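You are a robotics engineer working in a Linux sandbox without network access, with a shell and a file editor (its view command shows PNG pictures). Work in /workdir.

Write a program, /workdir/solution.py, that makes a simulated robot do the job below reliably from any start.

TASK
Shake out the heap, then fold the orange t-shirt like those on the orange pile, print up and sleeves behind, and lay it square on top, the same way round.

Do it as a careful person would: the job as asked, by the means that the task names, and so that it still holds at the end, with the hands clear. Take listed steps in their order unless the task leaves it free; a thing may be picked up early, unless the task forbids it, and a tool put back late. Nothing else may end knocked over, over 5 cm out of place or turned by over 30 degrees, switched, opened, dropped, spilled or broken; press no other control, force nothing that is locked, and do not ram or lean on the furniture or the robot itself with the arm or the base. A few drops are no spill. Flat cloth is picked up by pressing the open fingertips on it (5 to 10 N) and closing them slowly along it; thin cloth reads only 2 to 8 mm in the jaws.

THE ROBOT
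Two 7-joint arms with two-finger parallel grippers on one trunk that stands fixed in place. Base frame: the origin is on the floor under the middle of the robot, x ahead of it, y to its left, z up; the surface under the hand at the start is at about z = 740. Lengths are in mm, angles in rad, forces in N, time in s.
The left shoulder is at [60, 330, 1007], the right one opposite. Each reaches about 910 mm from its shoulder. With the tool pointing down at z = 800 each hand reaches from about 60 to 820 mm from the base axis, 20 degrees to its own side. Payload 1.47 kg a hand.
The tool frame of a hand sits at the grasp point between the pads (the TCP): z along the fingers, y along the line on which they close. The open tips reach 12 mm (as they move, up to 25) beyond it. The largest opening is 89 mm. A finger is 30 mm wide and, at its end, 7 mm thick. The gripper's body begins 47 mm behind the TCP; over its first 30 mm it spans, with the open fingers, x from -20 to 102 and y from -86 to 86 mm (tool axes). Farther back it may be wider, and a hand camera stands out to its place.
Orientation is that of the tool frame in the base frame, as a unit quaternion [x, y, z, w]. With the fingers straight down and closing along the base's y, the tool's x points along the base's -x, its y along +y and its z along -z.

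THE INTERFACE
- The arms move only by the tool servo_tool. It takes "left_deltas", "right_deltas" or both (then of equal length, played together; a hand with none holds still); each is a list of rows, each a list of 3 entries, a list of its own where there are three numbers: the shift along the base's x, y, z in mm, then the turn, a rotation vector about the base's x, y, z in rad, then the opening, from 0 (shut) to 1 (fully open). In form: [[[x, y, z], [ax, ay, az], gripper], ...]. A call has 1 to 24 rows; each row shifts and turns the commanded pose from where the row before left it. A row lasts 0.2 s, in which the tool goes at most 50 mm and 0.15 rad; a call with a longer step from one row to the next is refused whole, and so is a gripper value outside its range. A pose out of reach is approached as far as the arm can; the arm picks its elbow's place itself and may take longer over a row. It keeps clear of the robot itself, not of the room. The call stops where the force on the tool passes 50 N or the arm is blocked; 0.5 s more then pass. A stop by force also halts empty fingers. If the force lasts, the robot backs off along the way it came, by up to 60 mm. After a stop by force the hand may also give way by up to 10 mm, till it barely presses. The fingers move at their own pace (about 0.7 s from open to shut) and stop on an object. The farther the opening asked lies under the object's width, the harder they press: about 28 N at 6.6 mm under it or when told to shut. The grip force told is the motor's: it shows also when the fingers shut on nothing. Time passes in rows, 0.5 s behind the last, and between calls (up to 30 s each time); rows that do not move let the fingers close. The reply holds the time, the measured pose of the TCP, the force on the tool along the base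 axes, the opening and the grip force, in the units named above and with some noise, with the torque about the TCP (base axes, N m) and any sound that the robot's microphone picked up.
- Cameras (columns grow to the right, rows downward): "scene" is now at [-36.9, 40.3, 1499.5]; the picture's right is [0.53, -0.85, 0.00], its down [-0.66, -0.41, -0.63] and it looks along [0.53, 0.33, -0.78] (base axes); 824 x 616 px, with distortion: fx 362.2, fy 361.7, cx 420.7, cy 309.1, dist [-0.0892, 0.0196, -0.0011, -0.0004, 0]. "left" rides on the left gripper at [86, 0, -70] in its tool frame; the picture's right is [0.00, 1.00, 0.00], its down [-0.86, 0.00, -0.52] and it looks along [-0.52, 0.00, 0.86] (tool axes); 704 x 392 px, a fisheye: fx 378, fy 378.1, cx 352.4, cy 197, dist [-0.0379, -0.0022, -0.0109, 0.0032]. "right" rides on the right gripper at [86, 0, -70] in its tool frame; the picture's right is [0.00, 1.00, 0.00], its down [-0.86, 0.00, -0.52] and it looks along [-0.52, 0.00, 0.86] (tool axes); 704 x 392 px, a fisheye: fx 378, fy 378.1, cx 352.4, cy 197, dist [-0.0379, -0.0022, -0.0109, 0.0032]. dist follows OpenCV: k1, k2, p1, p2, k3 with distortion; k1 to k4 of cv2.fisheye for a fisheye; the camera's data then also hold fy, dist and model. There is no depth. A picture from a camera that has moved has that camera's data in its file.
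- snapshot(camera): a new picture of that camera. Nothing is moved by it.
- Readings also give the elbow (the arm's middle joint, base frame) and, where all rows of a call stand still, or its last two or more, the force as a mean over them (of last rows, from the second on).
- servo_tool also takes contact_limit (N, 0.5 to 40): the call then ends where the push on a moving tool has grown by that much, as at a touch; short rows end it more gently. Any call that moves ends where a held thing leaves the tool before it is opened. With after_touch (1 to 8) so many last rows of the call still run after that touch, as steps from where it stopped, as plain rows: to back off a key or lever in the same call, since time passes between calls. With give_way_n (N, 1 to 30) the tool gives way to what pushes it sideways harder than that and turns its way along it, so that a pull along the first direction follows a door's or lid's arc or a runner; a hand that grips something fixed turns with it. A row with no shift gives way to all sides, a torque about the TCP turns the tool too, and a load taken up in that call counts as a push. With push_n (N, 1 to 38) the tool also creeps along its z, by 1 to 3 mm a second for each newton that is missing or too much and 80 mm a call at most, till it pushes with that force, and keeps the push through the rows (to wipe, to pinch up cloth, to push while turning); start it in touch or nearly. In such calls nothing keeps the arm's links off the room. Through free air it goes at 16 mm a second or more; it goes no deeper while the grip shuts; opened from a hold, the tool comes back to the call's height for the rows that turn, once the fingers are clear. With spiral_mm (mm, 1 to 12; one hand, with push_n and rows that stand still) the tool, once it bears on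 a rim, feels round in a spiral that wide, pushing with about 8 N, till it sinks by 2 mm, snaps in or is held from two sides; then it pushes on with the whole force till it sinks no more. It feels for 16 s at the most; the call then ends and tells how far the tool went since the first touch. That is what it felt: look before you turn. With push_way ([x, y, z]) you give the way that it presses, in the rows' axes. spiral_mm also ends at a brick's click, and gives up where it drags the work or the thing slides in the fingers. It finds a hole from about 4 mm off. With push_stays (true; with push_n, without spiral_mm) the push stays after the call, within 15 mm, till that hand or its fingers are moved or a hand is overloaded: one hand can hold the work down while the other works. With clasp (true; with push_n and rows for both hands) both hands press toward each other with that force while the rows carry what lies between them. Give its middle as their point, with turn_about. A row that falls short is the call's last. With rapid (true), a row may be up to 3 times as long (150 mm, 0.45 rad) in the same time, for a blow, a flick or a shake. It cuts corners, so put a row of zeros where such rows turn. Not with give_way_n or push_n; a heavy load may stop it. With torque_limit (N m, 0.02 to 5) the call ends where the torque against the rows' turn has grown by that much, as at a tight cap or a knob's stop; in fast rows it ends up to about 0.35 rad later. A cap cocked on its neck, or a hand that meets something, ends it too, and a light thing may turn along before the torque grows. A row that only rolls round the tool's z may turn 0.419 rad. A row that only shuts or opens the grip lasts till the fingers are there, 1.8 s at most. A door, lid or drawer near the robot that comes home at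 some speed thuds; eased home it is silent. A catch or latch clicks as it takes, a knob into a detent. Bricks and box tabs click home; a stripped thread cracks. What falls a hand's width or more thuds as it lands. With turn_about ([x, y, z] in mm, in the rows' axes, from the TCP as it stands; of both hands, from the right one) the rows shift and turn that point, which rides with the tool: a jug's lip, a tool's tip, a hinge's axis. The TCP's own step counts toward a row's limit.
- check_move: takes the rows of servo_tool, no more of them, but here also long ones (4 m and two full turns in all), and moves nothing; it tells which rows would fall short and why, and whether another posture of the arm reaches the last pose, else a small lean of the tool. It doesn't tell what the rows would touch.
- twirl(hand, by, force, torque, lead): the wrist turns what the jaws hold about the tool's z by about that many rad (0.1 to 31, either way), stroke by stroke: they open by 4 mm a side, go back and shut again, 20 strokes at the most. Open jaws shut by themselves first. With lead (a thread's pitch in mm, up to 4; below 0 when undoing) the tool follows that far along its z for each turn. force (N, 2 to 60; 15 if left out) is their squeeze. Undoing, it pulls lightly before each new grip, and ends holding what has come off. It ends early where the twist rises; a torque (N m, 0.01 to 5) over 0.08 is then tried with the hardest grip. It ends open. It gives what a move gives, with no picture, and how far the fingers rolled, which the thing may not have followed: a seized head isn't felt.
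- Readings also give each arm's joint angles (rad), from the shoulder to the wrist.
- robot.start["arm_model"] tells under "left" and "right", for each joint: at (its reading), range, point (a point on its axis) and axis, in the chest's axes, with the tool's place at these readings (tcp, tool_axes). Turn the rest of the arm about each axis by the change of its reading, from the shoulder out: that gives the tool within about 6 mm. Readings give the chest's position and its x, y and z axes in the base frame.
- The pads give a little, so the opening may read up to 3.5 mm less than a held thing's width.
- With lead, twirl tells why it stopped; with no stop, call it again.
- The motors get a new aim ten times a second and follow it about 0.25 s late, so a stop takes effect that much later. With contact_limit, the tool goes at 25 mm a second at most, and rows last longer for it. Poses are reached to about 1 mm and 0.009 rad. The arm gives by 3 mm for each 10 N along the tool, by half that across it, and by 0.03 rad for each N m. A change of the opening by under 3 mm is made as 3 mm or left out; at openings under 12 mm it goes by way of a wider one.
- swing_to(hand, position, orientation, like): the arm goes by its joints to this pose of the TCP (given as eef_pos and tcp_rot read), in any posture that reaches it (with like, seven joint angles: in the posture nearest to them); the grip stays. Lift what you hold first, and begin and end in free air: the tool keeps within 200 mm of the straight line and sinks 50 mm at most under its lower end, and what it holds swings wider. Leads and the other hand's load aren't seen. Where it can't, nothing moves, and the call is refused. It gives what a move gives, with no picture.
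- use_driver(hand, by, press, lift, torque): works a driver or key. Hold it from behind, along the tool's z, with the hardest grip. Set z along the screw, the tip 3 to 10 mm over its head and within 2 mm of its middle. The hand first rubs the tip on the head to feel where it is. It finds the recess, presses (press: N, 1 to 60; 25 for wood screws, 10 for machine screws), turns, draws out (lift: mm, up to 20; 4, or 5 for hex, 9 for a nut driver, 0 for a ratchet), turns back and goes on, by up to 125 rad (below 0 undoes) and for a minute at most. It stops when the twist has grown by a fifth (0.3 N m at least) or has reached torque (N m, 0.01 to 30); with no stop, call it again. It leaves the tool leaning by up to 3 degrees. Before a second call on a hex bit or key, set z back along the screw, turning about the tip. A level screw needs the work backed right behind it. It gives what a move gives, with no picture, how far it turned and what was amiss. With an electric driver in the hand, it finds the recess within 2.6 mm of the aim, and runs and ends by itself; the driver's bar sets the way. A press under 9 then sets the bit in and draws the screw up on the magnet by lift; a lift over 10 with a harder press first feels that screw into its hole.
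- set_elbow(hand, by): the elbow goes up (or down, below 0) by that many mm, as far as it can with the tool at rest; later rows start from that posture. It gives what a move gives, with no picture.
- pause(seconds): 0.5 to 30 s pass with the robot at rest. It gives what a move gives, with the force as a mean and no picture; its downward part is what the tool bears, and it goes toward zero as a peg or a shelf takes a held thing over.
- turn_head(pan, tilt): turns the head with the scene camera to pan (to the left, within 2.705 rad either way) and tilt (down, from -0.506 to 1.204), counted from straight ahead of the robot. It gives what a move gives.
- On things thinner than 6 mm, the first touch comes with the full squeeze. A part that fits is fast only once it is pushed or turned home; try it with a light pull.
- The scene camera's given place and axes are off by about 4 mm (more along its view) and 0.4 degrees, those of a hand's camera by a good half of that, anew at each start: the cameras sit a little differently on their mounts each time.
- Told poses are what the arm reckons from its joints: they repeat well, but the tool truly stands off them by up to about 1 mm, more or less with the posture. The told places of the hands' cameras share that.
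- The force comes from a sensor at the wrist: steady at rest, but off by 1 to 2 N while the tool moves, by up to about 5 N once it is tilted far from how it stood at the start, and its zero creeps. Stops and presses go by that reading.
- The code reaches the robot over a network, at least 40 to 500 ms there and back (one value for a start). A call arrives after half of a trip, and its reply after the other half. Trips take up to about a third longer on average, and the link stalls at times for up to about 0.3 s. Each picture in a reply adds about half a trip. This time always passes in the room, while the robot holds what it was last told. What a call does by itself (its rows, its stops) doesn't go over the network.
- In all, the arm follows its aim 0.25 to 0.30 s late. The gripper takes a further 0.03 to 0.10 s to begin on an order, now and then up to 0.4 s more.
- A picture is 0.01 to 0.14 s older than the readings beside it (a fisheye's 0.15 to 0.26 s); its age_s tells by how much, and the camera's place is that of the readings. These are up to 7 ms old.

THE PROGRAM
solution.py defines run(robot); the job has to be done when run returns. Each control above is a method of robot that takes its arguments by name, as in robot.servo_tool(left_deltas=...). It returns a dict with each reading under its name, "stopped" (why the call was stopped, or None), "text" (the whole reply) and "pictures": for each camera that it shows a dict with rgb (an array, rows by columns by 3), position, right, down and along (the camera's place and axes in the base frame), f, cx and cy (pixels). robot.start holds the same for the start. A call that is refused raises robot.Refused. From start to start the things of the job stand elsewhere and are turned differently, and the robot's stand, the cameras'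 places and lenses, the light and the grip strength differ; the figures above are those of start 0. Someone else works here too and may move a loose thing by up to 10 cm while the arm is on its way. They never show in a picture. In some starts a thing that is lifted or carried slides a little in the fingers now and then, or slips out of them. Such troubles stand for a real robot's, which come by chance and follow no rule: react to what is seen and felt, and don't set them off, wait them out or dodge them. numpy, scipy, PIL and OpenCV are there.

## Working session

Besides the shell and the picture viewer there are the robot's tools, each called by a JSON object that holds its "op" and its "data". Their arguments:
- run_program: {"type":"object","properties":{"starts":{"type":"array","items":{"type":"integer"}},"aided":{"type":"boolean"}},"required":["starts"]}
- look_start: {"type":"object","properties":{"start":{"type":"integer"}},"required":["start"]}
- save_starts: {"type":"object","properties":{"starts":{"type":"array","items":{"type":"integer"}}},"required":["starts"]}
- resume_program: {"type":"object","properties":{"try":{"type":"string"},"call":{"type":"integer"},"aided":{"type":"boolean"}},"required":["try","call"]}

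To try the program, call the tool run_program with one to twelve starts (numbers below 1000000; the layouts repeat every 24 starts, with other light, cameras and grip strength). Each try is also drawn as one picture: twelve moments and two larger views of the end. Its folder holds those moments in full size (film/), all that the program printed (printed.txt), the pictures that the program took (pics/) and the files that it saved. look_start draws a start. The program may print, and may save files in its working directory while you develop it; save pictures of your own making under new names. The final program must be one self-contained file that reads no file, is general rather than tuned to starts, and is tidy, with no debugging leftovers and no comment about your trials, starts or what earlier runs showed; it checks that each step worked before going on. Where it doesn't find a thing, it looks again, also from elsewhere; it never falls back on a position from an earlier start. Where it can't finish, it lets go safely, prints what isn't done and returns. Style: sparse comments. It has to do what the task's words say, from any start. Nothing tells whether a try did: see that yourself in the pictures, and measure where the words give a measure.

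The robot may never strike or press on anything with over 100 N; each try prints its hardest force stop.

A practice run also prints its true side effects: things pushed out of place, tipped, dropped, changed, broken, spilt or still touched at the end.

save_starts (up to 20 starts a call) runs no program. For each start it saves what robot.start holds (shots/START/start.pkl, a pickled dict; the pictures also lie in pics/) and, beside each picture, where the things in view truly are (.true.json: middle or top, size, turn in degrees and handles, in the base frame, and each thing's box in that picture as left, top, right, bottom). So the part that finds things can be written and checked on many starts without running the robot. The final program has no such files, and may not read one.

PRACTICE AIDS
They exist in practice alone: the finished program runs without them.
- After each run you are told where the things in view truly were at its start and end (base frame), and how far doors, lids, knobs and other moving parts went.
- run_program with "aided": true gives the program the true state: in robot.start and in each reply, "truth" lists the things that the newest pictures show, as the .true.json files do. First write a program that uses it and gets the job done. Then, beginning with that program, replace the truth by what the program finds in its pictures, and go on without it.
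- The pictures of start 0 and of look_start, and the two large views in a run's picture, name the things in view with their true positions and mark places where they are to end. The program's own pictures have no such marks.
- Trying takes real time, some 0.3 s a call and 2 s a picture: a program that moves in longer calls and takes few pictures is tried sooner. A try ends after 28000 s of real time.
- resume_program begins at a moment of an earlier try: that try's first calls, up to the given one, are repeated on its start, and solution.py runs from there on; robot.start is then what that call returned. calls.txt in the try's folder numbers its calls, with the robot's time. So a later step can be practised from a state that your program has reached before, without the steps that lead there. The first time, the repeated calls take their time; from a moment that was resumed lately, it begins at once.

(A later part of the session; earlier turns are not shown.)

```bash
cd /workdir/dev; sed -n 1,290p job.py
```

```text
# The flat shirt's outline: across from its middle line, and down from the collar's tips.
LENGTH = 426.0
HALF = np.array([[0, 12], [52, 0], [140, 42], [243, 110], [196, 187], [160, 173], [158, LENGTH]])
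SHIRT = np.vstack([HALF, HALF[:0:-1] * [-1, 1]])
SIDES = dict(zip(HANDS, (1, -1)))
PILE = 42.0
STEPS = 34
P = dict(hold=130, crease=84, hem=87, hemv=355, tipv=102, bite=0.34, origin=122, drag=10, high=275, low=172, back=-18, end=0,
         endgap=14, dv=47, dopen=0.56, widen=14, sweep=45, drop=6, sopen=0.25, redo=0, umax=84, shift=1, thin=5.0, mid=(75, 125),
         in_left=0.05, in_right=0.15, lift=[(10, 0, 50), (20, 30, 220), (40, 120, 395), (60, 170, 445)],
         release=[(2, 0, .25), (4, 0, .25), (45, -6, .25), (65, 90, .25)])


class Job:
    def __init__(self, robot):
        self.robot = robot
        self.arms = Arms(robot)
        self.centre, self.far = np.array([470.0, 380.0]), 640.0
        self.held_at = self.centre

    def parked(self, hand, beside):
        """A pose high over the bench that keeps out of the other hand's way."""
        if hand == 'left':
            return make_pose(hand, [450, max(520, beside + 420), 1150], 0.0, PINCH)
        return make_pose(hand, [min(560, self.far - 170), min(-170, beside - 420), 1050], 0.9, PINCH)

    def look(self, hand, xy, height):
        """Two pictures from one place over xy, which between them see past the fingers."""
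        pictures = []
        for lean in (0.56, 0.16):
            pose = np.array([*at(xy, height), 0, lean, 0, 1])
            pose[:3] -= rotation(pose).apply([86, 0, -70])
            while stretch(hand, pose[:3], pose[4:6]) > REACH:
                pose[:3] -= 10 * unit(pose[:3] - SHOULDER[hand])
            self.arms.go({h: [pose if h == hand else self.parked(h, xy[1])] * 2 for h in HANDS}, step=100, rapid=True)
            if not pictures:
                for h in HANDS:
                    self.arms.untwist(h)
            pictures.append(self.robot.snapshot(camera=hand)['pictures'][hand])
        return pictures

    def survey(self):
        """Find the heap, the pile and the free part of the bench."""
        for shift in ((0, 0), (100, -150), (60, 120), (-60, -300)):
            self.view = top_view(self.look('left', self.centre + shift, 560))
            cloth, self.ink = cloth_mask(self.view)
            found = blobs(cloth)
            piles = [b for b in found if pile_like(self.view, b)]
            heaps = [b for b in found if not any(b is pile for pile in piles)]
            if not (piles and heaps):
                continue
            self.pile = GRID[piles[0]].mean(0)
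            self.shirt, self.line = heaps[0], outline(heaps[0])
            bare, things = bench(self.view, cloth, self.shirt)
            self.bench = bench_top(bare, self.shirt)
            self.near, self.far = GRID[self.bench, 0].min(), GRID[self.bench, 0].max()
            if self.far - self.near > LENGTH + 30 and self.make_room(things):
                self.centre = np.array([(self.near + self.far) / 2 - 20, (self.left + self.right) / 2])
                note('survey', self.near, self.far, self.right, self.left)
                return
        raise Trouble('the heap, the pile or the bench is not in view')

    def make_room(self, things):
        """Take those things as the obstacles, unless they leave no room for the shirt."""
        free = self.bench & ~things
        first, last = (int((self.near + x - ORIGIN[0]) / MM) for x in (20, 420))
        rows, _ = ndimage.label(free[:, first:last].all(1))
        ys = GRID[rows == np.argmax(np.bincount(rows, minlength=2)[1:]) + 1, 0, 1]
        if len(ys) * MM < LENGTH:
            return False
        self.things, self.right, self.left = things, ys[0], ys[-1]
        self.room, self.clear = signed_distance(free), signed_distance(~things)
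        return True

    def see_shirt(self):
        self.view = top_view(self.look('left', self.centre, 560))
        cloth, self.ink = cloth_mask(self.view)
        found = blobs(cloth)
        piles = [b for b in found if pile_like(self.view, b) and np.linalg.norm(GRID[b].mean(0) - self.pile) < 160]
        others = [b for b in found if not any(b is pile for pile in piles)]
        if piles and others:
            self.pile = GRID[piles[0]].mean(0)
            bare, things = bench(self.view, cloth, others[0])
            self.make_room(morph(self.things & ~bare, cv2.MORPH_OPEN, 6) | things)
        else:
            others = blobs(cloth & (self.clear > 0), 3000)
        if not others:
            raise Missing('the shirt is not on the bench')
        self.shirt, self.line = others[0], outline(others[0])

    def lay_trailing(self, height):
        """Lay down what hangs from the left hand so that its lowest tip trails on the right."""
        end = np.array([self.near + 210, min(self.left - 30, self.right + 600)])
        start = end - np.array([0.18, 1.12]) * height
        self.arms.go({'left': [hover('left', start, height, 0), hover('left', start + [0, 15], height, 0)]})
        self.arms.go({'left': [hover('left', end - [0, 25], 20, 0), hover('left', end, 10, 0)]}, step=42)
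        self.arms.release(['left'], (0, 20))
        self.held_at = end

    def shake_heap(self):
        xy = GRID[self.shirt].mean(0)
        grip = hover('left', xy, 45, 0, 0.5)
        self.arms.go({'left': [changed(grip, (0, 0, 110)), grip]})
        self.arms.go({'left': changed(grip, opening=0)})
        if not self.arms.holds('left'):
            raise Trouble('the heap was missed')
        self.arms.go({'left': hover('left', xy, 400, 0)})
        high = self.arms.pose['left'].copy()
        low = changed(high, (0, 0, -80))
        self.arms.go({'left': [low, low, high, high, low, low, high, high]}, step=140, rapid=True)
        self.lay_trailing(380)

    def farthest(self, place):
        return np.argmax(np.linalg.norm(self.line - place, axis=1) * (sample(self.clear, self.line) > 25))

    def tip(self, k):
        """A point of the outline, and the way from there into the cloth."""
        around = self.line[np.arange(k - 15, k + 16) % len(self.line)]
        return self.line[k], unit(around.mean(0) - self.line[k])

    def take(self, edges, thickness=5.0, bite=PINCH):
        """Pinch the cloth's edge, given for each hand as a point and the way into the cloth."""
        empty = list(edges)
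        for extra in (0, 0.15):
            poses = {hand: pinch_pose(hand, edges[hand][0] + (44 * (bite + extra) - 6) * edges[hand][1],
                                      angle(edges[hand][1]), bite + extra) for hand in empty}
            empty = self.arms.pinch(poses, {hand: 6 * edges[hand][1] for hand in empty}, thickness)
            if not empty:
                return
            self.arms.release(empty)
        raise Trouble('the pinch is empty')

    def hang(self, k):
        self.take({'left': self.tip(k)})
        self.arms.go({'left': hover('left', self.arms.tip('left'), 300, 0)})
        self.lay_trailing(520)

    def grip(self):
        """The middle between the hands, the angle from right to left, their distance and how each is turned."""
        left, right = (self.arms.tip(hand) for hand in HANDS)
        across = angle(left - right)
        return (left + right) / 2, across, np.linalg.norm(left - right), {h: self.arms.pose[h][3] - across for h in HANDS}

    @staticmethod
    def carry(middle, across, width, gap, turns):
        return {hand: hover(hand, middle + side * width / 2 * polar(across), gap, across + turns[hand])
                for hand, side in SIDES.items()}

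    def glide(self, *stations, **options):
        self.arms.reach({hand: [poses[hand] for poses in stations] for hand in HANDS}, 40, **options)

    def ends(self):
        """The held end of the trailed shirt, and the hem's apex at its other end, away from the collar."""
        last = self.farthest(self.held_at)
        first = self.farthest(self.line[last])
        axis = unit(self.line[last] - self.line[first])
        along, aside = np.array([axis, left_of(axis)]) @ (self.line - self.line[first]).T
        bend = np.where((along > 45) & (along < 150), bends(self.line, 9), 0)
        collars = [c for c in find_collars(self.line) if c['error'] < 1.3 and c['width'] > 80]
        if bend.min() < -0.8:
            side = np.sign(wrap(first - np.argmin(bend), len(self.line)))
        elif collars:
            side = -np.sign((collars[0]['middle'] - self.line[first]) @ left_of(axis))
        else:
            side = np.sign(left_of(axis)[0])
        for k in np.argsort(-(along + 1.4 * side * aside)):
            xy = self.line[k]
            if (along[k] > 0.75 * along[last] and sample(self.room, xy[None])[0] > 5
                    and touching('right', xy + 10 * polar(outward('right', xy)), outward('right', xy)) is not None):
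                return {'left': self.tip(first), 'right': self.tip(k)}
        raise Trouble('the trailing end is out of reach')

    def spread_diagonal(self):
        self.take(self.ends())
        middle, across, width, turns = self.grip()
        start = np.array([max(self.near + 20, 250), self.right + 50 + width / 2])
        end = start + [360, 0]
        self.glide(self.carry(middle, across, width, 120, turns), self.carry(start, np.pi / 2, width + 10, 330, turns))
        note('diagonal', width)
        self.glide(self.carry(end - [25, 0], np.pi / 2, width + 10, 25, turns),
                   self.carry(end, np.pi / 2, width + 10, 10, turns), step=42)
        self.arms.release(HANDS, (15, 0))
        self.held_at = end - [0, width / 2]

    def find_collar(self, straight=60):
        for collar in find_collars(self.line):
            note('collar', collar['width'], collar['dip'], collar['error'], [s[1:] for s in collar['sides']])
            if collar['error'] < 1.3 and collar['width'] > 80 and min(s[2] for s in collar['sides']) >= straight:
                return collar
        return None

    def face_up(self, collar):
        strength = neckline_depth(self.view, collar)
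        chest = np.linalg.norm(GRID[self.ink] - collar['middle'] - 125 * collar['frame'][1], axis=1) < 50
        note('face', strength, chest.sum() * MM ** 2)
        return strength > 0.028 or chest.sum() * MM ** 2 > 400

    def nearest(self, place):
        return np.argmin(np.linalg.norm(self.line - place, axis=1))

    def shoulders(self, collar):
        """The shoulder edges for the two hands, and whether the print would face the robot once they are lifted."""
        across, down = collar['frame']
        edges = []
        for side, (end, _, _) in zip((-1, 1), collar['sides']):
            tip = collar['middle'] + side * across * collar['width'] / 2
            along = unit(end - tip)
            edges.append((self.line[self.nearest(tip + P['hold'] * along)], side * left_of(along)))
        edges.sort(key=lambda edge: -(edge[0] @ polar(1.1)))
        top_faces_robot = down @ left_of(edges[0][0] - edges[1][0]) > 0
        return dict(zip(HANDS, edges)), top_faces_robot == self.face_up(collar)

    def sleeve_beyond(self, collar, shoulder):
        across, down = collar['frame']
        return self.nearest(collar['middle'] + np.sign((shoulder - collar['middle']) @ across) * 265 * across + 110 * down)

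    def plan_flat(self, width):
        """Where on the free table two hands can lay the shirt: the collar's middle and the way to the hem."""
        best = (-np.inf, None, None)
        edge = np.vstack([np.linspace(a, b, 4, endpoint=False) for a, b in zip(SHIRT, np.roll(SHIRT, -1, 0))])
        xs, ys = np.meshgrid(np.arange(self.near, self.near + 160, 10), np.arange(self.right + 150, self.left - 150, 10))
        tops = np.stack([xs.ravel(), ys.ravel()], 1)
        for way in np.radians(np.arange(-30, 16, 5)):
            down = polar(way)
            spots = tops[:, None] + edge @ np.array([left_of(down), down])
            for top, room, clear in zip(tops, sample(self.room, spots).min(1), sample(self.clear, spots).min(1)):
                right = top - left_of(down) * width / 2
                reaches = ((at(right + 35 * down, 30), 0.75), (at(right + 420 * down, 340), 1.1),
                           (at(top + 40 * down - 84 * left_of(down), 30), 0.42))
                slack = min(REACH - stretch('right', p, polar(outward('right', p)) * tilt) for p, tilt in reaches)
                score = (2 * min(room, 25) + min(clear, 60) + 2 * min(slack, 0) + 0.1 * min(slack, 60) - 20 * abs(way)
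                         + 0.3 * min(top[0], 270))
                if score > best[0]:
                    best = (score, top, down, room, clear, slack)
        note('plan', best)
        return best[1:3]

    def lay_by_shoulders(self, collar, edges):
        self.take(edges, 4)
        middle, across, width, turns = self.grip()
        held = (middle - collar['middle']) @ collar['frame'][1]
        top, way = self.plan_flat(width)
        end = top + (held - 5) * way
        hanging = LENGTH - held

        def station(ahead, gap):
            return self.carry(end + ahead * way, angle(way) + np.pi / 2, width + 8, gap, turns)

        self.glide(self.carry(middle, across, width, 150, turns), station(hanging + 25, hanging + 35), step=45)
        note('shoulders', width, held)
        self.glide(station(hanging - 35, hanging - 5), station(25, 25), station(0, 8), step=42)
        self.arms.release(HANDS, -15 * way)
        self.held_at = end

    def set_frame(self, collar):
        """The shirt's own axes: from the collar's middle toward the middle of its lower body."""
        self.top = collar['middle']
        points = GRID[self.shirt] - self.top
        lower = points[points @ collar['frame'][1] > 215]
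        down = unit(lower.mean(0)) if len(lower) else collar['frame'][1]
        self.frame = np.array([left_of(down), down])

    @property
    def own(self):
        return (self.line - self.top) @ self.frame.T

    def place(self, u, v):
        return self.top + np.array([u, v]) @ self.frame

    def edge_at(self, side, v):
        own = self.own
        return (side * own[np.abs(own[:, 1] - v) < 6, 0]).max(initial=0)

    def lies_flat(self, collar):
        """Whether the shirt lies open, print down, with its collar toward the robot."""
        self.set_frame(collar)
        own = self.own
        sides = [self.edge_at(side, v) for side in (1, -1) for v in (215, 260, 305)]
        sleeves = [(side * own[own[:, 1] < 215, 0]).max() for side in (1, -1)]
        hem = min(own[np.abs(own[:, 0] - u) < 15, 1].max(initial=0) for u in (-110, 0, 110))
        skew = angle(self.frame @ collar['frame'][1]) - np.pi / 2
        note('flat', sides, sleeves, hem, skew, angle(self.frame[1]))
        return (140 < min(sides) and max(sides) < 175 and min(sleeves) > 200 and hem > LENGTH - 20 and abs(skew) < 0.12
                and self.frame[1, 0] > 0.75 and self.shoulder_pinch('right', 84, 40) is not None and not self.face_up(collar))

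    def sleeve_tip(self, side):
        own = self.own
        return own[np.argmax(np.where(own[:, 1] < 230, own @ (polar(0.1) * [side, 1]), 0))]

    def fold_over(self, side, edge, crease, level, stack):
```

```bash
cd /workdir/dev; sed -n 290,530p job.py; cat main1.py vary.py devhooks.py mk.sh
```

```text
    def fold_over(self, side, edge, crease, level, stack):
        """Turn the edge over the crease to that level of the shirt, and brush it flat on leaving."""
        way = -side * self.frame[0]
        self.take({'left': (self.place(*edge), way)}, 4, P['bite'])
        start, heading = self.arms.tip('left'), self.arms.pose['left'][3]
        reach = (self.top - start) @ way - crease
        rise = (level - edge[1]) * self.frame[1]
        twist = 2 * wrap(angle(self.frame[1]) - heading, np.pi)
        note('fold', side, edge, reach, twist)

        def pose(along, gap, share=1.0, opening=0.0):
            return hover('left', start + along * way + share * rise, gap, heading + share * twist, opening)

        self.arms.go({'left': [pose(0.25 * reach, 0.4 * reach + 3, 0.1), pose(0.9 * reach, 0.8 * reach + 3, 0.45),
                               pose(1.5 * reach, 0.55 * reach + stack / 2, 0.8), pose(2 * reach, stack)]}, step=25)
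        if not self.arms.holds('left'):
            raise Trouble('the edge slipped')
        self.arms.go({'left': [pose(2 * reach + along, stack + up, opening=0.22)
                               for along, up in ((0, -1), (1, -1), (30, 12), (45, 80))]}, step=30)

    def refresh(self):
        self.see_shirt()
        note('edges', 1, self.top, *[[int(self.edge_at(side, v)) for v in range(40, 420, 40)] for side in (1, -1)], STATE['truth']['top_z'], self.frame @ (STATE['truth']['neck'][:2] - self.top))

    def excess(self, side):
        """The point that stands out farthest on that side of the strip, and by how much."""
        own = self.own
        over = side * own[:, 0] - np.interp(own[:, 1], (60, 160, LENGTH), (102, 88, 80))
        return own[np.argmax(over)], over.max()

    def fold_sides(self):
        for side, stack in ((1, 11), (-1, 19)):
            self.fold_over(side, (side * self.edge_at(side, P['hemv']), P['hemv']), P['hem'], P['hemv'], 9)
            self.refresh()
            self.fold_over(side, self.sleeve_tip(side) + [0, 4], P['crease'], P['tipv'], stack)
            self.refresh()
            point, over = self.excess(side)
            if over > 30:
                self.fold_over(side, point, P['crease'], point[1], stack)
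                self.refresh()
        narrowest = min(self.edge_at(side, v) for side in (1, -1) for v in range(60, 400, 30))
        note('strip', narrowest, [self.excess(side)[1] for side in (1, -1)])
        if narrowest < 45 or max(self.excess(side)[1] for side in (1, -1)) > 18:
            raise Trouble('the sides are not folded straight')

    def see_stack(self, height):
        view = top_view(self.look('right', self.pile, 480), height)
        found = blobs(cloth_mask(view)[0])
        return view, sorted(found, key=lambda b: np.linalg.norm(GRID[b].mean(0) - self.pile))

    def see_pile(self):
        """The pile's middle, and the way to its collar: the print's disc lies the other way."""
        for _ in range(3):
            view, found = self.see_stack(PILE - 8)
            piles = [b for b in found if pile_like(view, b)]
            if not piles:
                continue
            centre, size, turn = cv2.minAreaRect(outline(piles[0]).astype(np.float32))
            moved, self.pile = np.linalg.norm(self.pile - centre), np.array(centre)
            self.disc = find_disc(view, piles[0])[0]
            self.pile_way = max((polar(np.radians(turn + k)) for k in (0, 90, 180, 270)),
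                                key=lambda way: way @ (self.pile - self.disc))
            note('pile', self.pile, size, np.degrees(angle(self.pile_way)))
            if moved < 50:
                return
        raise Trouble('the pile is not in view')

    @staticmethod
    def facing_out(hand, xy, way):
        """The heading that closes the jaws along the way, with the camera turned from the other hand."""
        return outward(hand, xy) + np.clip(angle(way) + SIDES[hand] * 1.45 - outward(hand, xy), -2.75, 2.75)

    def shoulder_pinch(self, hand, u, v):
        xy = self.place(SIDES[hand] * u, v)
        return touching(hand, xy, self.facing_out(hand, xy, self.frame[1]), P['dopen'], 0.2)

    def drape(self):
        """Lift the strip by its shoulders, trail its lower half onto the pile and lay the upper half back over it."""
        down = self.frame[1]
        empty = list(HANDS)
        for deeper, least in ((0, P['thin']), (4, 2.3), (10, 2.3)):
            poses = {hand: self.shoulder_pinch(hand, np.clip(self.edge_at(SIDES[hand], 55) - 94 + P['umax'], 74, P['umax']), P['dv'] + deeper)
                     for hand in empty}
            if any(pose is None for pose in poses.values()):
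                raise Trouble('the shoulders are out of reach')
            empty = self.arms.pinch(poses, {hand: 5 * down for hand in empty}, 7, 8, least)
            if not empty:
                break
            self.arms.release(empty, opening=P['dopen'])
        else:
            raise Trouble('the pinch is empty')
        middle, _, width, _ = self.grip()
        aside, held = self.frame @ (middle - self.top)
        hanging = LENGTH - held
        note('drape', width, aside, held)

        tilts = {hand: np.linalg.norm(self.arms.pose[hand][4:6]) for hand in HANDS}
        note('tilts', list(tilts.values()))

        def station(xy, way, gap, inward=1.0):
            poses = {}
            for hand, side in SIDES.items():
                spot = xy + side * (width + P['widen']) / 2 * left_of(way)
                lean = -(tilts[hand] + inward * P['in_' + hand]) * side * left_of(way)
                poses[hand] = hover(hand, spot, gap, self.facing_out(hand, spot, way), lean=lean)
            return poses

        self.glide(*[station(middle + ahead * down - right * left_of(down), down, gap if gap < 300 else hanging + gap - 375, min(1, gap / 220))
                     for ahead, right, gap in P['lift']], step=35)
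        way = self.pile_way
        fold = self.pile - P['origin'] * way + (aside + P['shift']) * left_of(way)

        def over(along, gap, inward=1.0):
            return station(fold + along * way, way, PILE + gap, inward)

        self.glide(over(175, hanging + 38), over(175, hanging + 20), step=30)
        photo(self.robot)
        self.glide(over(140, hanging - 15), over(P['drag'], P['high']), step=25)
        photo(self.robot)
        self.glide(over(P['back'], P['low']), step=25)
        photo(self.robot)
        end = 222 - held + P['end']
        self.glide(over(*P['mid'], 0.5), over(end - 30, P['endgap'] + 30, 0), over(end, P['endgap'], 0), step=25)
        photo(self.robot)
        if not all(self.arms.holds(hand) for hand in HANDS):
            raise Trouble('a shoulder slipped')
        self.arms.go({hand: [changed(self.arms.pose[hand], (*(along * way), up), opening)
                             for along, up, opening in P['release']] for hand in HANDS}, step=30)

    def pat(self):
        """Press the folded shirt down lightly, along both its sides."""
        way = self.pile_way
        for along in (70, 0, -70):
            spots = {hand: self.pile + along * way + side * 62 * left_of(way) for hand, side in SIDES.items()}
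            poses = {hand: hover(hand, spot, PILE + 60, self.facing_out(hand, spot, way), 0.6, -0.3 * SIDES[hand] * left_of(way))
                     for hand, spot in spots.items()}
            self.arms.go(poses)
            self.arms.go({hand: changed(pose, (0, 0, -60)) for hand, pose in poses.items()}, contact_limit=6)
            note('pressed', [self.arms.pose[h][2] - poses[h][2] + 60 for h in HANDS])
            self.arms.go(poses)
        self.arms.go({hand: changed(pose, (0, 0, 150)) for hand, pose in poses.items()}, step=90, rapid=True)

    def faults(self):
        """What is wrong with the shirt as it lies on the pile, each with its share of what is allowed."""
        view, found = self.see_stack(PILE + 20)
        disc, roundness = find_disc(view, found[0]) if found else (None, 0)
        if disc is None or len(found) > 1:
            return {'it does not lie print up on the pile': 9.0}
        frame = np.array([left_of(self.pile_way), self.pile_way])
        u, v = frame @ (outline(found[0]) - self.pile).T
        aside, ahead = frame @ (disc - self.disc)
        a, b = np.moveaxis((GRID - disc) @ frame.T, -1, 0)
        plain = (morph(found[0], cv2.MORPH_ERODE, 12) & (np.hypot(a, b) > 44) & (b > -80) & (b < 58)
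                 & ((np.abs(a) > 60) | (b > -35)))
        note('faults', [u.min(), u.max(), v.min(), v.max()], aside, ahead, roundness, wrinkles(view, plain))
        return {'it stands out at a side': (np.abs(u).max() - 90) / 18,
                'it stands out at an end': (np.abs(v).max() - 109) / 23,
                'it lies off the middle': max(abs(aside) / 16, abs(ahead - 12) / 26),
                'it is not smooth': max((1 - roundness) / 0.14, wrinkles(view, plain) / 0.056)}

    def take_back(self):
        """Pick the shirt off the pile and trail it out on the bench."""
        self.arms.go({'right': self.parked('right', self.pile[1])})
        for along in (55, -20):
            pose = pinch_pose('left', self.pile + along * self.pile_way, angle(self.pile_way))
            if not self.arms.pinch({'left': pose}, {'left': np.zeros(2)}, PILE + 20):
                self.arms.go({'left': hover('left', self.arms.tip('left'), PILE + 520, -0.5)}, step=35)
                return self.lay_trailing(520)
            self.arms.release(['left'])
        raise Trouble('the shirt is not on the pile')

    def let_go(self):
        """Lay down whatever still hangs from a hand, and raise both hands."""
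        holding = [hand for hand in HANDS if self.arms.holds(hand) and self.arms.pose[hand][6] < 0.05]
        free = {hand: changed(self.arms.pose[hand], (0, 0, max(0, TABLE + 130 - self.arms.pose[hand][2])), PINCH)
                for hand in HANDS if hand not in holding}
        if free:
            self.arms.go(free)
        if not holding:
            return
        if all(self.arms.pose[hand][2] < TABLE + 70 for hand in holding):
            return self.arms.release(holding)
        if holding == ['left']:
            self.arms.go({'right': self.parked('right', 100)})
            self.arms.go({'left': hover('left', self.arms.tip('left'), 540, 0)})
            return self.lay_trailing(520)
        if holding == ['right']:
            self.arms.go({'left': self.parked('left', 200)})
            spot = np.array([self.near + 170, self.right + 170])
            turn = outward('right', spot)
            self.arms.go({'right': [hover('right', self.arms.tip('right'), 500, turn), hover('right', spot, 480, turn),
                                    hover('right', spot, 40, turn)]})
        else:
            middle, across, width, turns = self.grip()
            spot = np.array([self.near + 170, self.right + 60 + width / 2])
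            self.glide(self.carry(middle, across, width, 470, turns), self.carry(spot + [120, 0], np.pi / 2, width, 470, turns),
                       self.carry(spot, np.pi / 2, width, 30, turns))
        self.arms.release(holding)
        self.held_at = self.arms.tip(holding[0])

    def open_out(self, last, again):
        """One step toward the flat shirt, chosen by what the last one has left. Returns the stage reached."""
        self.see_shirt()
        truth(last)
        collar = self.find_collar()
        if collar and last in ('shoulders', 'lost') and self.lies_flat(collar):
            return 'flat'
        if collar and last in ('diagonal', 'shoulders', 'lost') and again < 1:
            edges, print_faces_robot = self.shoulders(collar)
            if print_faces_robot:
                self.lay_by_shoulders(collar, edges)
                return 'shoulders'
            self.hang(self.sleeve_beyond(collar, edges['right'][0]))
            return 'hung'
        if last == 'hung':
            self.spread_diagonal()
            return 'diagonal'
        self.hang(self.farthest(self.line[self.farthest(self.held_at)] if last == 'diagonal' else self.held_at))
        return 'shaken' if last == 'fetched' else 'hung'

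    def advance(self, stage, again):
        if stage == 'unseen':
            self.survey()
            return 'heap'
        if stage == 'heap':
            if again:
                self.see_shirt()
            self.shake_heap()
            return 'shaken'
        if stage == 'flat':
            self.fold_sides()
            self.see_pile()
            self.drape()
            return 'piled'
        if stage == 'astray':
            self.take_back()
            return 'fetched'
        return self.open_out(stage, again)


def raise_to_pat(job):
    way=job.pile_way
    spots = {hand: job.pile + 70 * way + side * 62 * left_of(way) for hand, side in SIDES.items()}
    job.arms.go({hand: hover(hand, spot, PILE + 210, job.facing_out(hand, spot, way), 0.6, -0.3 * SIDES[hand] * left_of(way)) for hand, spot in spots.items()}, step=90, rapid=True)


def run(robot):
    watch(robot)
    P.update(VARY(ORDER.index(START), 0)); note('P',P)
    job=Job(robot)
    robot.turn_head(pan=0.1,tilt=1.05)
    stage, again, tries = 'unseen', 0, 0
    for spare in range(P.get('steps',14), 0, -1):
        try:
            if stage == 'piled':
                faults = job.faults(); truth('end'); note('shares', list(faults.values()))
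                tries += 1
                if tries > P['redo']:
                    if P.get('press'):
                        raise_to_pat(job); job.pat(); job.faults(); truth('pressed'); side_photo(job)
                    break
                P.update(VARY(ORDER.index(START), tries)); note('P',P)
                reached = 'astray'
            else:
                reached = job.advance(stage, again)
        except (Trouble, robot.Refused) as trouble:
            note('TROUBLE', trouble)
            job.let_go()
            if stage == 'unseen' or (stage == 'heap' and again < 2): reached = stage
            else: reached = 'astray' if isinstance(trouble, Missing) else 'lost'
        again = again + 1 if reached == stage else 0
        stage = reached
ORDER=[193,194,195,196,197,199,200,201,203,205,259,213]
def VARY(k, t):
    d=dict(redo=0,steps=9,press=1,in_right=0.1,in_left=0.0,shift=0)
    d.update((dict(end=9,release=[(2,0,.25),(4,4,.25),(70,4,.25),(90,90,.4)]),
              dict(end=4,release=[(2,0,.25),(4,2,.25),(62,0,.25),(82,90,.4)]),
              dict(end=12,endgap=20,release=[(2,0,.25),(4,0,.25),(65,-6,.25),(85,90,.4)]))[k%3])
    d['hem']=(88,92)[k%2]
    return d
import os, time, pickle
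np.set_printoptions(suppress=True, precision=2, linewidth=200)
T0 = time.time(); STATE = {'t': 0}
START = int(os.getcwd().split('start')[-1].split('_')[0])
def fmt(a):
    if isinstance(a, (float, np.floating)): return f'{a:.3g}' if abs(a) < 100 else f'{a:.0f}'
    if isinstance(a, (list, tuple)): return '[' + ' '.join(fmt(x) for x in a) + ']'
    return str(a)
def note(*a):
    with open('log.txt', 'a') as f: f.write(f"{STATE['t']:.0f}/{time.time()-T0:.0f} " + ' '.join(fmt(x) for x in a) + '\n')
def truth(tag=''):
    t = STATE.get('truth')
    if t: note('truth', tag, np.array(t['own_corners']).astype(int).tolist(), t['neck'], t['lies_open'], t['top_z'])
_read = Arms.read
def read(self, r):
    STATE['t'] = r['time']
    with open('calls.log', 'a') as f:
        f.write(f"{r['time']} {time.time()-T0:.0f} " + ' '.join(f"| {h[0]} {np.round(r[h+'_eef_pos']).astype(int)} q {np.round(r[h+'_joint angles'],1).tolist()} F {r[h+'_wrist_force']} w {r[h+'_gripper_width']} g {r[h+'_gripper_force']}" for h in HANDS) + f" {r['stopped'] or ''}\n")
    _read(self, r)
Arms.read = read
_top_view = top_view
def top_view(pictures, *a, **k):
    v = _top_view(pictures, *a, **k)
    STATE['n'] = STATE.get('n', 0) + 1
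    cv2.imwrite(f"view{STATE['n']:02d}.png", np.clip(v, 0, 255).astype(np.uint8)[..., ::-1])
    note('view', STATE['n'])
    return v
LOOKS = True
def photo(robot, cam='scene'):
    r = robot.snapshot(camera=cam); truth('photo')
def restore(job, run):
    '''survey state from the first two hand pictures of an earlier try'''
    import glob, json
    from PIL import Image
    def load(p):
        c = {k: (np.array(v) if isinstance(v, list) else v) for k, v in json.load(open(p[:-3] + 'json')).items()}
        c['rgb'] = np.array(Image.open(p).convert('RGB')); return c
    pics = [load(p) for p in sorted(glob.glob(f'/workdir/runs/{run}_start{START}/pics/*_left.png'))[1:3]]
    job.look = lambda *a: pics
    job.survey(); del job.look
def watch(robot):
    snap = robot.snapshot
    def snapshot(**k):
        r = snap(**k)
        for t in r.get('truth') or []:
            if t['name'] == 'orange t-shirt': STATE['truth'] = t
        return r
    robot.snapshot = snapshot


def side_photo(job):
    p=np.array([*at(job.pile+[0,200],150),np.pi/2,0,-0.95,1.0]); hi=changed(p,(0,0,150))
    job.arms.go({'left':[hi,p]},step=90,rapid=True)
    job.robot.snapshot(camera='left'); job.arms.go({'left':[hi]},step=90,rapid=True)
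    t=STATE.get('truth')
    if t: note('corners',((np.array(t['corners'])[:,:2]-job.pile)@np.array([left_of(job.pile_way),job.pile_way]).T).round().astype(int).tolist())
#!/bin/bash
cd /workdir/dev; cat head.py motion.py vision.py job.py devhooks.py - > /workdir/solution.py; python3 -m py_compile /workdir/solution.py
```

View /tmp/v.png

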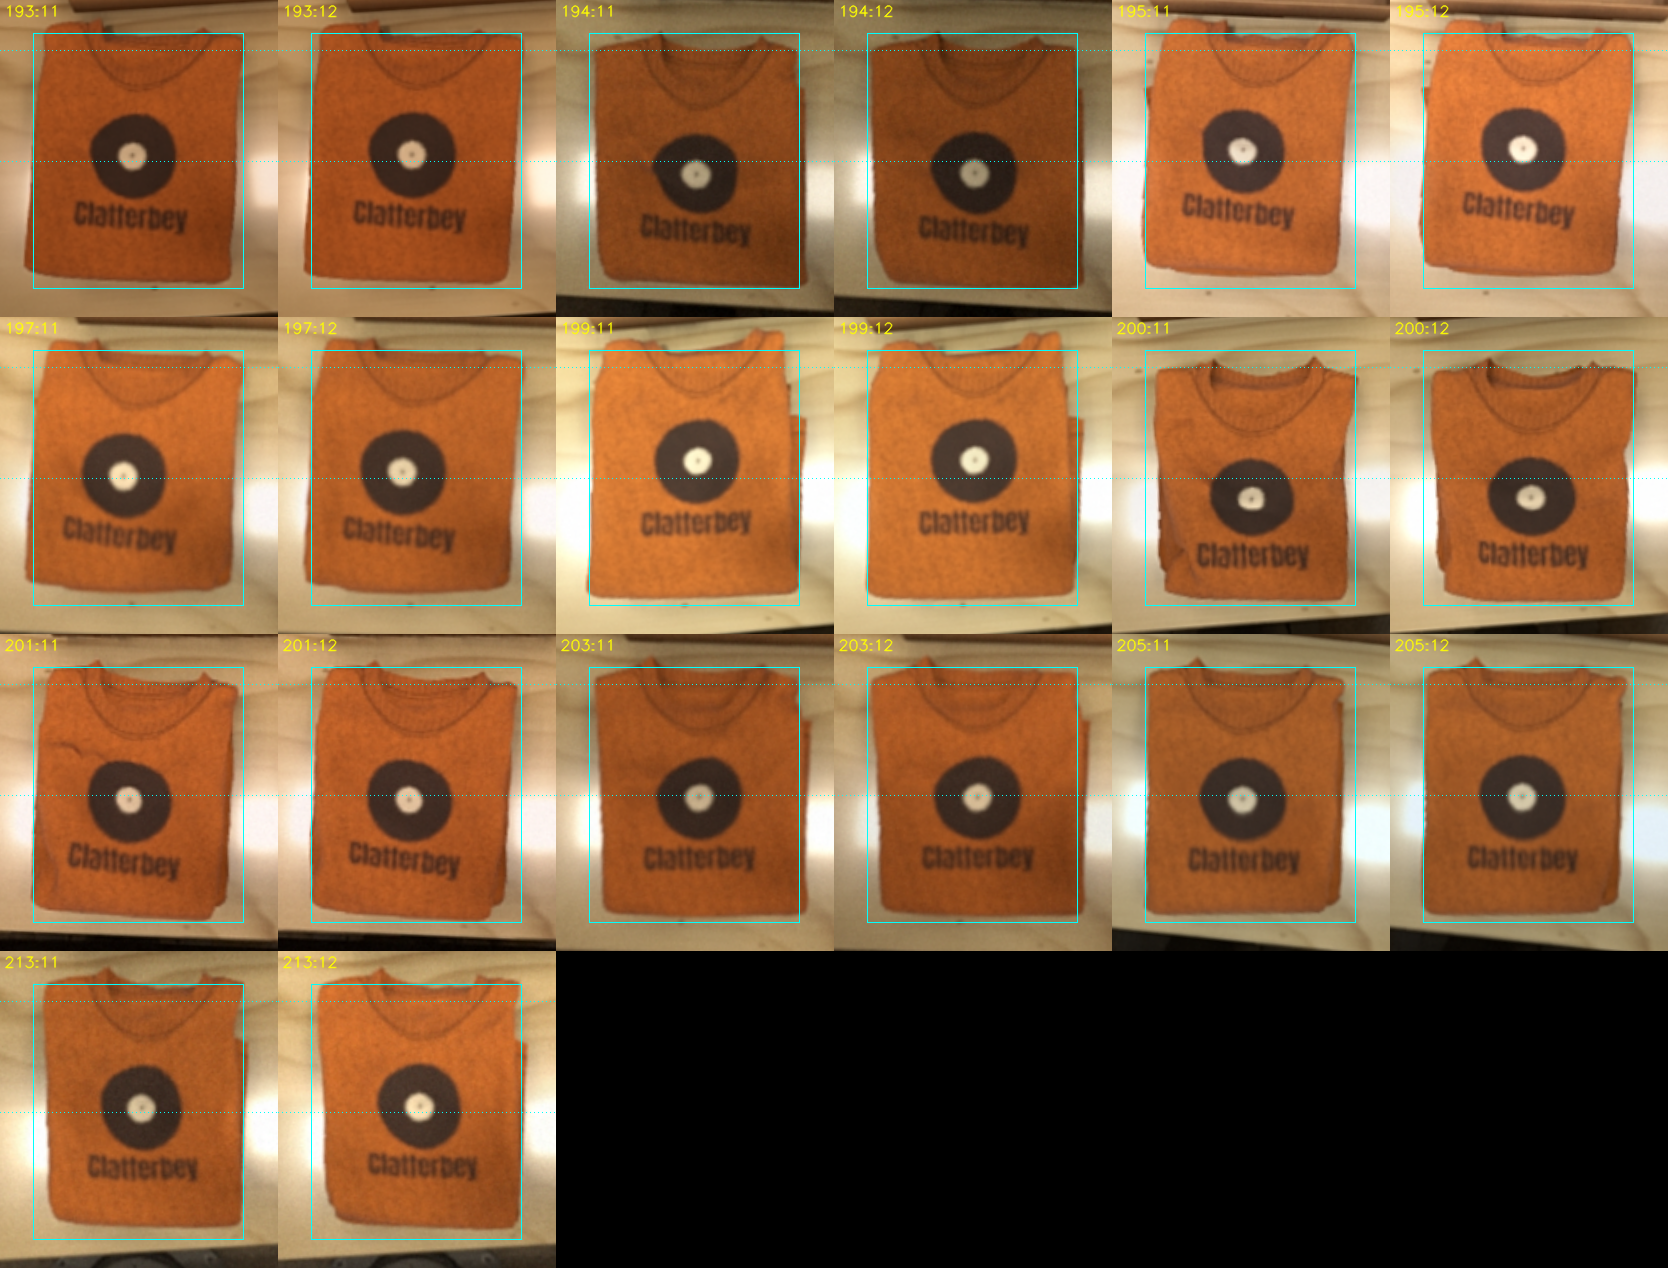

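```bash
cd /workdir/dev; cut -c1-220 ../runs/022_start259/log.txt | grep -v contact | head -70; echo; cut -c1-220 ../runs/022_start196/log.txt | grep -v contact | sed -n 20,80p; cat vt.py
```

```text
0/0 P {'hold': 130, 'crease': 84, 'hem': 88, 'hemv': 355, 'tipv': 102, 'bite': 0.34, 'origin': 122, 'drag': 10, 'high': 275, 'low': 172, 'back': -18, 'end': 4, 'endgap': 14, 'dv': 47, 'dopen': 0.56, 'widen': 14, 'sweep':
6/10 view 1
6/11 survey 249 783 220 838
28/204 view 2
28/204 truth shaken [[475 644 758] [430 729 741] [381 631 741] [373 560 746]] [344 633 750] 0.27 794
36/235 pinch [[4.1 7.1 3]]
53/379 view 3
53/379 truth hung [[366 508 765] [462 368 743] [395 372 741] [456 820 757]] [366 619 742] 0.43 778
62/414 pinch [[3.3 27.9 3] [0 22.4 1.32]]
71/513 pinch [[1.9 27.4 1.22]]
75/549 diagonal 449
85/612 view 4
85/612 truth diagonal [[497 456 757] [610 233 742] [306 399 748] [637 737 760]] [410 637 742] 0.77 769
85/612 collar 102 13.2 0.455 [[0.407 96] [0.431 96]]
85/612 face 0.00781 0
85/612 TROUBLE the cloth is out of reach
90/620 view 5
90/621 truth lost [[497 456 757] [610 233 742] [306 399 748] [637 737 760]] [410 637 742] 0.77 769
90/621 collar 100 12.4 0.476 [[0.429 96] [0.448 96]]
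90/621 flat [152 119 85.7 172 111 102] [256 224] 285 -0.199 -0.952
90/621 face 0.0043 0
90/621 TROUBLE the cloth is out of reach
95/628 view 6
95/628 truth lost [[497 456 757] [610 233 742] [306 399 748] [637 737 760]] [410 637 742] 0.77 769
95/628 collar 104 12.5 0.572 [[0.418 96] [0.423 96]]
95/628 flat [152 119 86 171 110 102] [257 223] 286 -0.192 -0.949
103/659 pinch [[3.3 27.8 2.9]]
121/770 view 7
121/771 truth hung [[472 496 743] [412 393 742] [336 439 741] [491 819 748]] [302 657 743] 0.41 781
121/771 collar 119 16.9 2.91 [[1.12 0] [0.2 78]]
130/825 pinch [[3 27.6 2.9] [3.3 27.7 2.89]]
134/920 diagonal 395
144/1024 view 8
144/1024 truth diagonal [[423 405 752] [641 250 742] [460 260 750] [637 685 748]] [459 513 742] 0.47 772
144/1024 collar 101 14.2 0.745 [[0.483 96] [0.23 96]]
144/1024 face 0.00426 0
154/1102 pinch [[5.5 3.7 3.1] [3.3 27.8 1.02]]
154/1102 plan [166 [289. 512.] [ 0.98 -0.17] 32.5 38.4 2.38]
159/1168 shoulders 310 72.5

101/675 collar 109 8.63 0.683 [[0.466 96] [0.518 96]]
101/675 flat [160 159 158 157 156 157] [239 238] 420 -0.000438 -0.0695
101/675 face 0.00435 0
109/702 pinch [[3.5 25 2.8]]
109/702 fold 1 [156 355] 50 -0.00693
118/746 view 6
118/747 edges 1 [259.14 398.26] [114 161 212 219 183 117 96 87 81 76] [124 207 235 212 154 154 154 153 151 152] 770 [3.14 5.65]
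127/774 pinch [[3.5 10 2.9]]
127/774 fold 1 [223.65 150.45] 126 0.00907
136/838 view 7
136/838 edges 1 [259.14 398.26] [87 82 82 84 87 86 88 86 81 76] [132 208 236 213 155 154 154 153 152 151] 769 [-6.25  0.29]
147/921 pinch [[2.9 7 2.7]]
147/921 fold -1 [-152 355] 48 -0.00693
155/993 view 8
155/993 edges 1 [259.14 398.26] [87 83 81 84 85 85 85 83 77 73] [123 175 207 221 175 107 103 100 99 99] 765 [-7.25  0.36]
164/1044 pinch [[2.9 10.8 2.8]]
164/1044 fold -1 [-221.46  159.11] 124 0.00507
175/1140 view 9
175/1140 edges 1 [259.14 398.26] [91 90 89 88 87 86 86 83 78 72] [94 87 88 87 86 84 87 92 95 98] 769 [-6.25  0.29]
175/1140 strip 74 [1.88 19.4]
175/1140 TROUBLE the sides are not folded straight
181/1150 view 10
181/1150 truth lost [[667 368 747] [671 319 757] [351 446 763] [347 355 760]] [259 392 742] 0.5 769
181/1150 collar 104 10.1 0.432 [[0.521 58] [0.489 56]]
190/1205 pinch [[3.3 25.1 4.9]]
206/1361 view 11
206/1361 truth hung [[405 513 774] [434 747 742] [386 486 741] [456 309 747]] [317 352 778] 0.35 790
217/1409 pinch [[7.3 3.4 5.4] [3.5 24.9 1.55]]
220/1440 diagonal 410
import sys
from vv import *
def states(run, starts=None):
    out=[]
    for d in sorted(glob.glob(f'/workdir/runs/{run}_start*'),key=lambda d:int(d.split('start')[-1])):
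        st=d.split('start')[-1]
        if starts and st not in starts: continue
        n=0
        for l in open(d+'/log.txt'):
            w=l.split()+['']
            if w[1]=='view': n=int(w[2])
            if w[1]=='truth' and w[2] not in('photo','end','pressed'):
                nums=[float(a) for a in re.findall(r'-?\d+\.?\d*',' '.join(w[3:]))]
                out.append(dict(run=run,start=st,n=n,tag=w[2],corners=np.reshape(nums[:12],(4,3)),neck=np.array(nums[12:15]),file=f'{d}/view{n:02d}.png'))
    return out
def show(S,cols=6,scale=0.62,size=(560,760),out='/tmp/v.png',extra=None):
    ims=[];lab=[]
    for s in S:
        v=np.array(Image.open(s['file'])).astype(np.float32)
        c=np.vstack([s['corners'],s['neck']])[:,:2]
        pts=[(p,col) for p,col in zip(c,[(0,0,255),(0,0,255),(0,255,0),(0,255,0),(255,255,255)])]
        lines=[]
        if extra: 
            l,p=extra(s,v); lines+=l; pts+=p
        ims.append(draw(v,lines,pts,centre=(c.min(0)+c.max(0))/2,size=size,gain=1.15)); lab.append(f"{s['run']}:{s['start']}:{s['n']} {s['tag'][:4]}")
    sheet(ims,cols,out,lab,scale)
if __name__=='__main__':
    a=sys.argv
    S=[s for r in a[1].split(',') for s in states(r,None if a[2]=='all' else a[2].split(',')) if a[3]=='all' or s['tag'] in a[3].split(',')]
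    show(S,int(a[4]) if len(a)>4 else 6,float(a[5]) if len(a)>5 else 0.62)
```

```bash
cd /workdir/dev; for s in 193 194 195 197 199 200 201 203 205 213; do echo "== $s"; grep -E "pile|faults|corners|truth pressed|drape" ../runs/022_start$s/log.txt | cut -c1-200 | tail -6 | grep -v "^.*P {" ; done; ls ../runs/022_start194 ../runs/022_start194/pics | head -70
```

```text
== 193
161/1087 pile [355.5   13.78] [180 219] -3.61
170/1164 drape 140 2.38 52.3
190/1481 faults [-93.1 102 -109 127] 1.89 32.6 0.984 0.024
215/1599 faults [-94.5 100 -109 125] 1.06 33.7 0.982 0.0232
215/1599 truth pressed [[416 40 787] [413 7 789] [416 45 792] [409 -29 798]] [474 2 773] 0.3 809
219/1605 corners [[-79 -108] [-96 112] [89 123] [104 -101]]
== 194
175/1125 pile [387.02  38.79] [219 178] 3.49
192/1336 drape 141 2.51 53
215/1587 faults [-98.8 89.3 -112 113] -5.63 17 0.921 0.0337
242/1676 faults [-98.4 90.8 -114 113] -5.43 17.6 0.936 0.0312
242/1676 truth pressed [[448 48 789] [460 -7 788] [407 73 791] [430 15 792]] [492 35 783] 0.29 814
247/1682 corners [[81 -107] [-99 -110] [-91 104] [95 101]]
== 195
192/1215 pile [513.51 -80.41] [219 178] 2.61
203/1291 drape 136 -0.0226 51.9
229/1592 faults [-92.1 97 -103 128] 3.68 37.2 0.928 0.0265
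262/1701 faults [-92.8 96.9 -103 127] 1.77 39 0.95 0.0238
262/1701 truth pressed [[584 -38 791] [592 -96 787] [569 -43 790] [567 -119 796]] [631 -93 770] 0.29 810
268/1707 corners [[-75 -99] [-92 116] [76 131] [97 -94]]
== 197
160/1069 pile [505.32 -43.11] [219 181] 1.94
167/1130 drape 131 -3.42 51.4
186/1430 faults [-93.7 101 -102 123] 12.5 30.1 0.959 0.0288
211/1534 faults [-95.3 99.8 -102 124] 11.8 33.2 0.973 0.0223
211/1534 truth pressed [[578 -22 789] [588 -56 791] [550 -11 790] [551 -90 796]] [622 -48 777] 0.29 813
214/1540 corners [[-72 -101] [-100 102] [83 124] [100 -96]]
== 199
178/1191 pile [401.4   39.71] [180 219] -4.93
186/1247 drape 136 1.66 51.7
210/1545 faults [-98 96.4 -107 133] -4.51 43.1 0.958 0.0283
237/1669 faults [-97.9 95 -108 130] -3.67 43.6 0.962 0.0271
237/1669 truth pressed [[465 82 790] [457 -10 789] [455 80 791] [458 -9 797]] [525 19 764] 0.31 808
242/1675 corners [[-94 -101] [-84 133] [83 128] [96 -102]]
== 200
192/1241 pile [389.96 -80.1 ] [178 218] -4.31
212/1441 drape 132 -1.75 54.5
238/1685 faults [-94.1 86.8 -109 106] -3.86 10.7 0.909 0.0493
268/1779 faults [-95.2 87.6 -109 106] -5.59 11.3 0.892 0.0322
268/1779 truth pressed [[461 -72 792] [465 -107 792] [434 -58 791] [427 -128 798]] [485 -95 783] 0.26 816
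274/1785 corners [[-82 -109] [-98 96] [88 100] [81 -105]]
== 201
164/1078 pile [335.82 -18.39] [220 178] 2.38
172/1160 drape 129 -2.4 51.6
192/1455 faults [-87.3 95.7 -110 119] 6.36 22.7 0.919 0.0433
218/1583 faults [-89 94.4 -112 119] 4.57 23.5 0.917 0.0252
218/1583 truth pressed [[396 7 789] [405 -24 788] [382 26 791] [372 -64 795]] [443 -25 783] 0.28 812
222/1589 corners [[-68 -114] [-94 98] [80 116] [97 -97]]
== 203
178/1125 pile [355.35  46.86] [216 180] 1.77
197/1292 drape 141 1.36 56
219/1555 faults [-103 89.1 -108 123] -6.54 24.6 0.932 0.0318
246/1665 faults [-103 90.3 -107 123] -6.18 25.3 0.939 0.0258
246/1665 truth pressed [[419 55 790] [426 4 790] [401 76 790] [417 13 795]] [471 46 782] 0.29 809
251/1671 corners [[85 -103] [-97 -111] [-91 103] [98 107]]
== 205
173/1143 pile [391.76 -72.91] [217 177] 5.91
192/1401 drape 131 1.62 53.3
214/1630 faults [-82.1 93.7 -106 121] 5.51 23.7 0.946 0.0239
240/1722 faults [-86.2 95.6 -106 121] 4.14 25.4 0.968 0.0235
240/1722 truth pressed [[450 -34 790] [455 -64 789] [453 -24 791] [437 -106 797]] [506 -63 780] 0.28 811
244/1726 corners [[95 -109] [-68 -107] [-94 106] [94 112]]
== 213
180/1163 pile [486.89 -33.93] [179 218] -3.43
189/1219 drape 137 3.93 52.5
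212/1500 faults [-96.8 86 -102 128] -3.84 31.7 0.927 0.0316
243/1616 faults [-97.6 89.1 -104 128] -4.12 33.2 0.91 0.0257
243/1616 truth pressed [[546 -34 791] [552 -71 788] [527 -21 794] [554 -75 795]] [603 -53 772] 0.29 814
248/1623 corners [[-88 -107] [-94 119] [91 118] [75 -98]]
../runs/022_start194:
calls.log
calls.txt
film
film.png
log.txt
pics
printed.txt
solution.py
view01.png
view02.png
view03.png
view04.png
view05.png
view06.png
view07.png
view08.png
view09.png
view10.png
view11.png
view12.png

../runs/022_start194/pics:
000_left.json
000_left.png
000_right.json
000_right.png
000_scene.json
000_scene.png
003_left.json
003_left.png
006_left.json
006_left.png
018_left.json
018_left.png
020_left.json
020_left.png
032_left.json
032_left.png
034_left.json
034_left.png
045_left.json
045_left.png
048_left.json
048_left.png
059_left.json
059_left.png
061_left.json
061_left.png
071_left.json
071_left.png
073_left.json
073_left.png
082_left.json
082_left.png
084_left.json
084_left.png
093_left.json
093_left.png
095_left.json
095_left.png
104_left.json
104_left.png
106_left.json
106_left.png
108_right.json
108_right.png
110_right.json
110_right.png
122_scene.json
```

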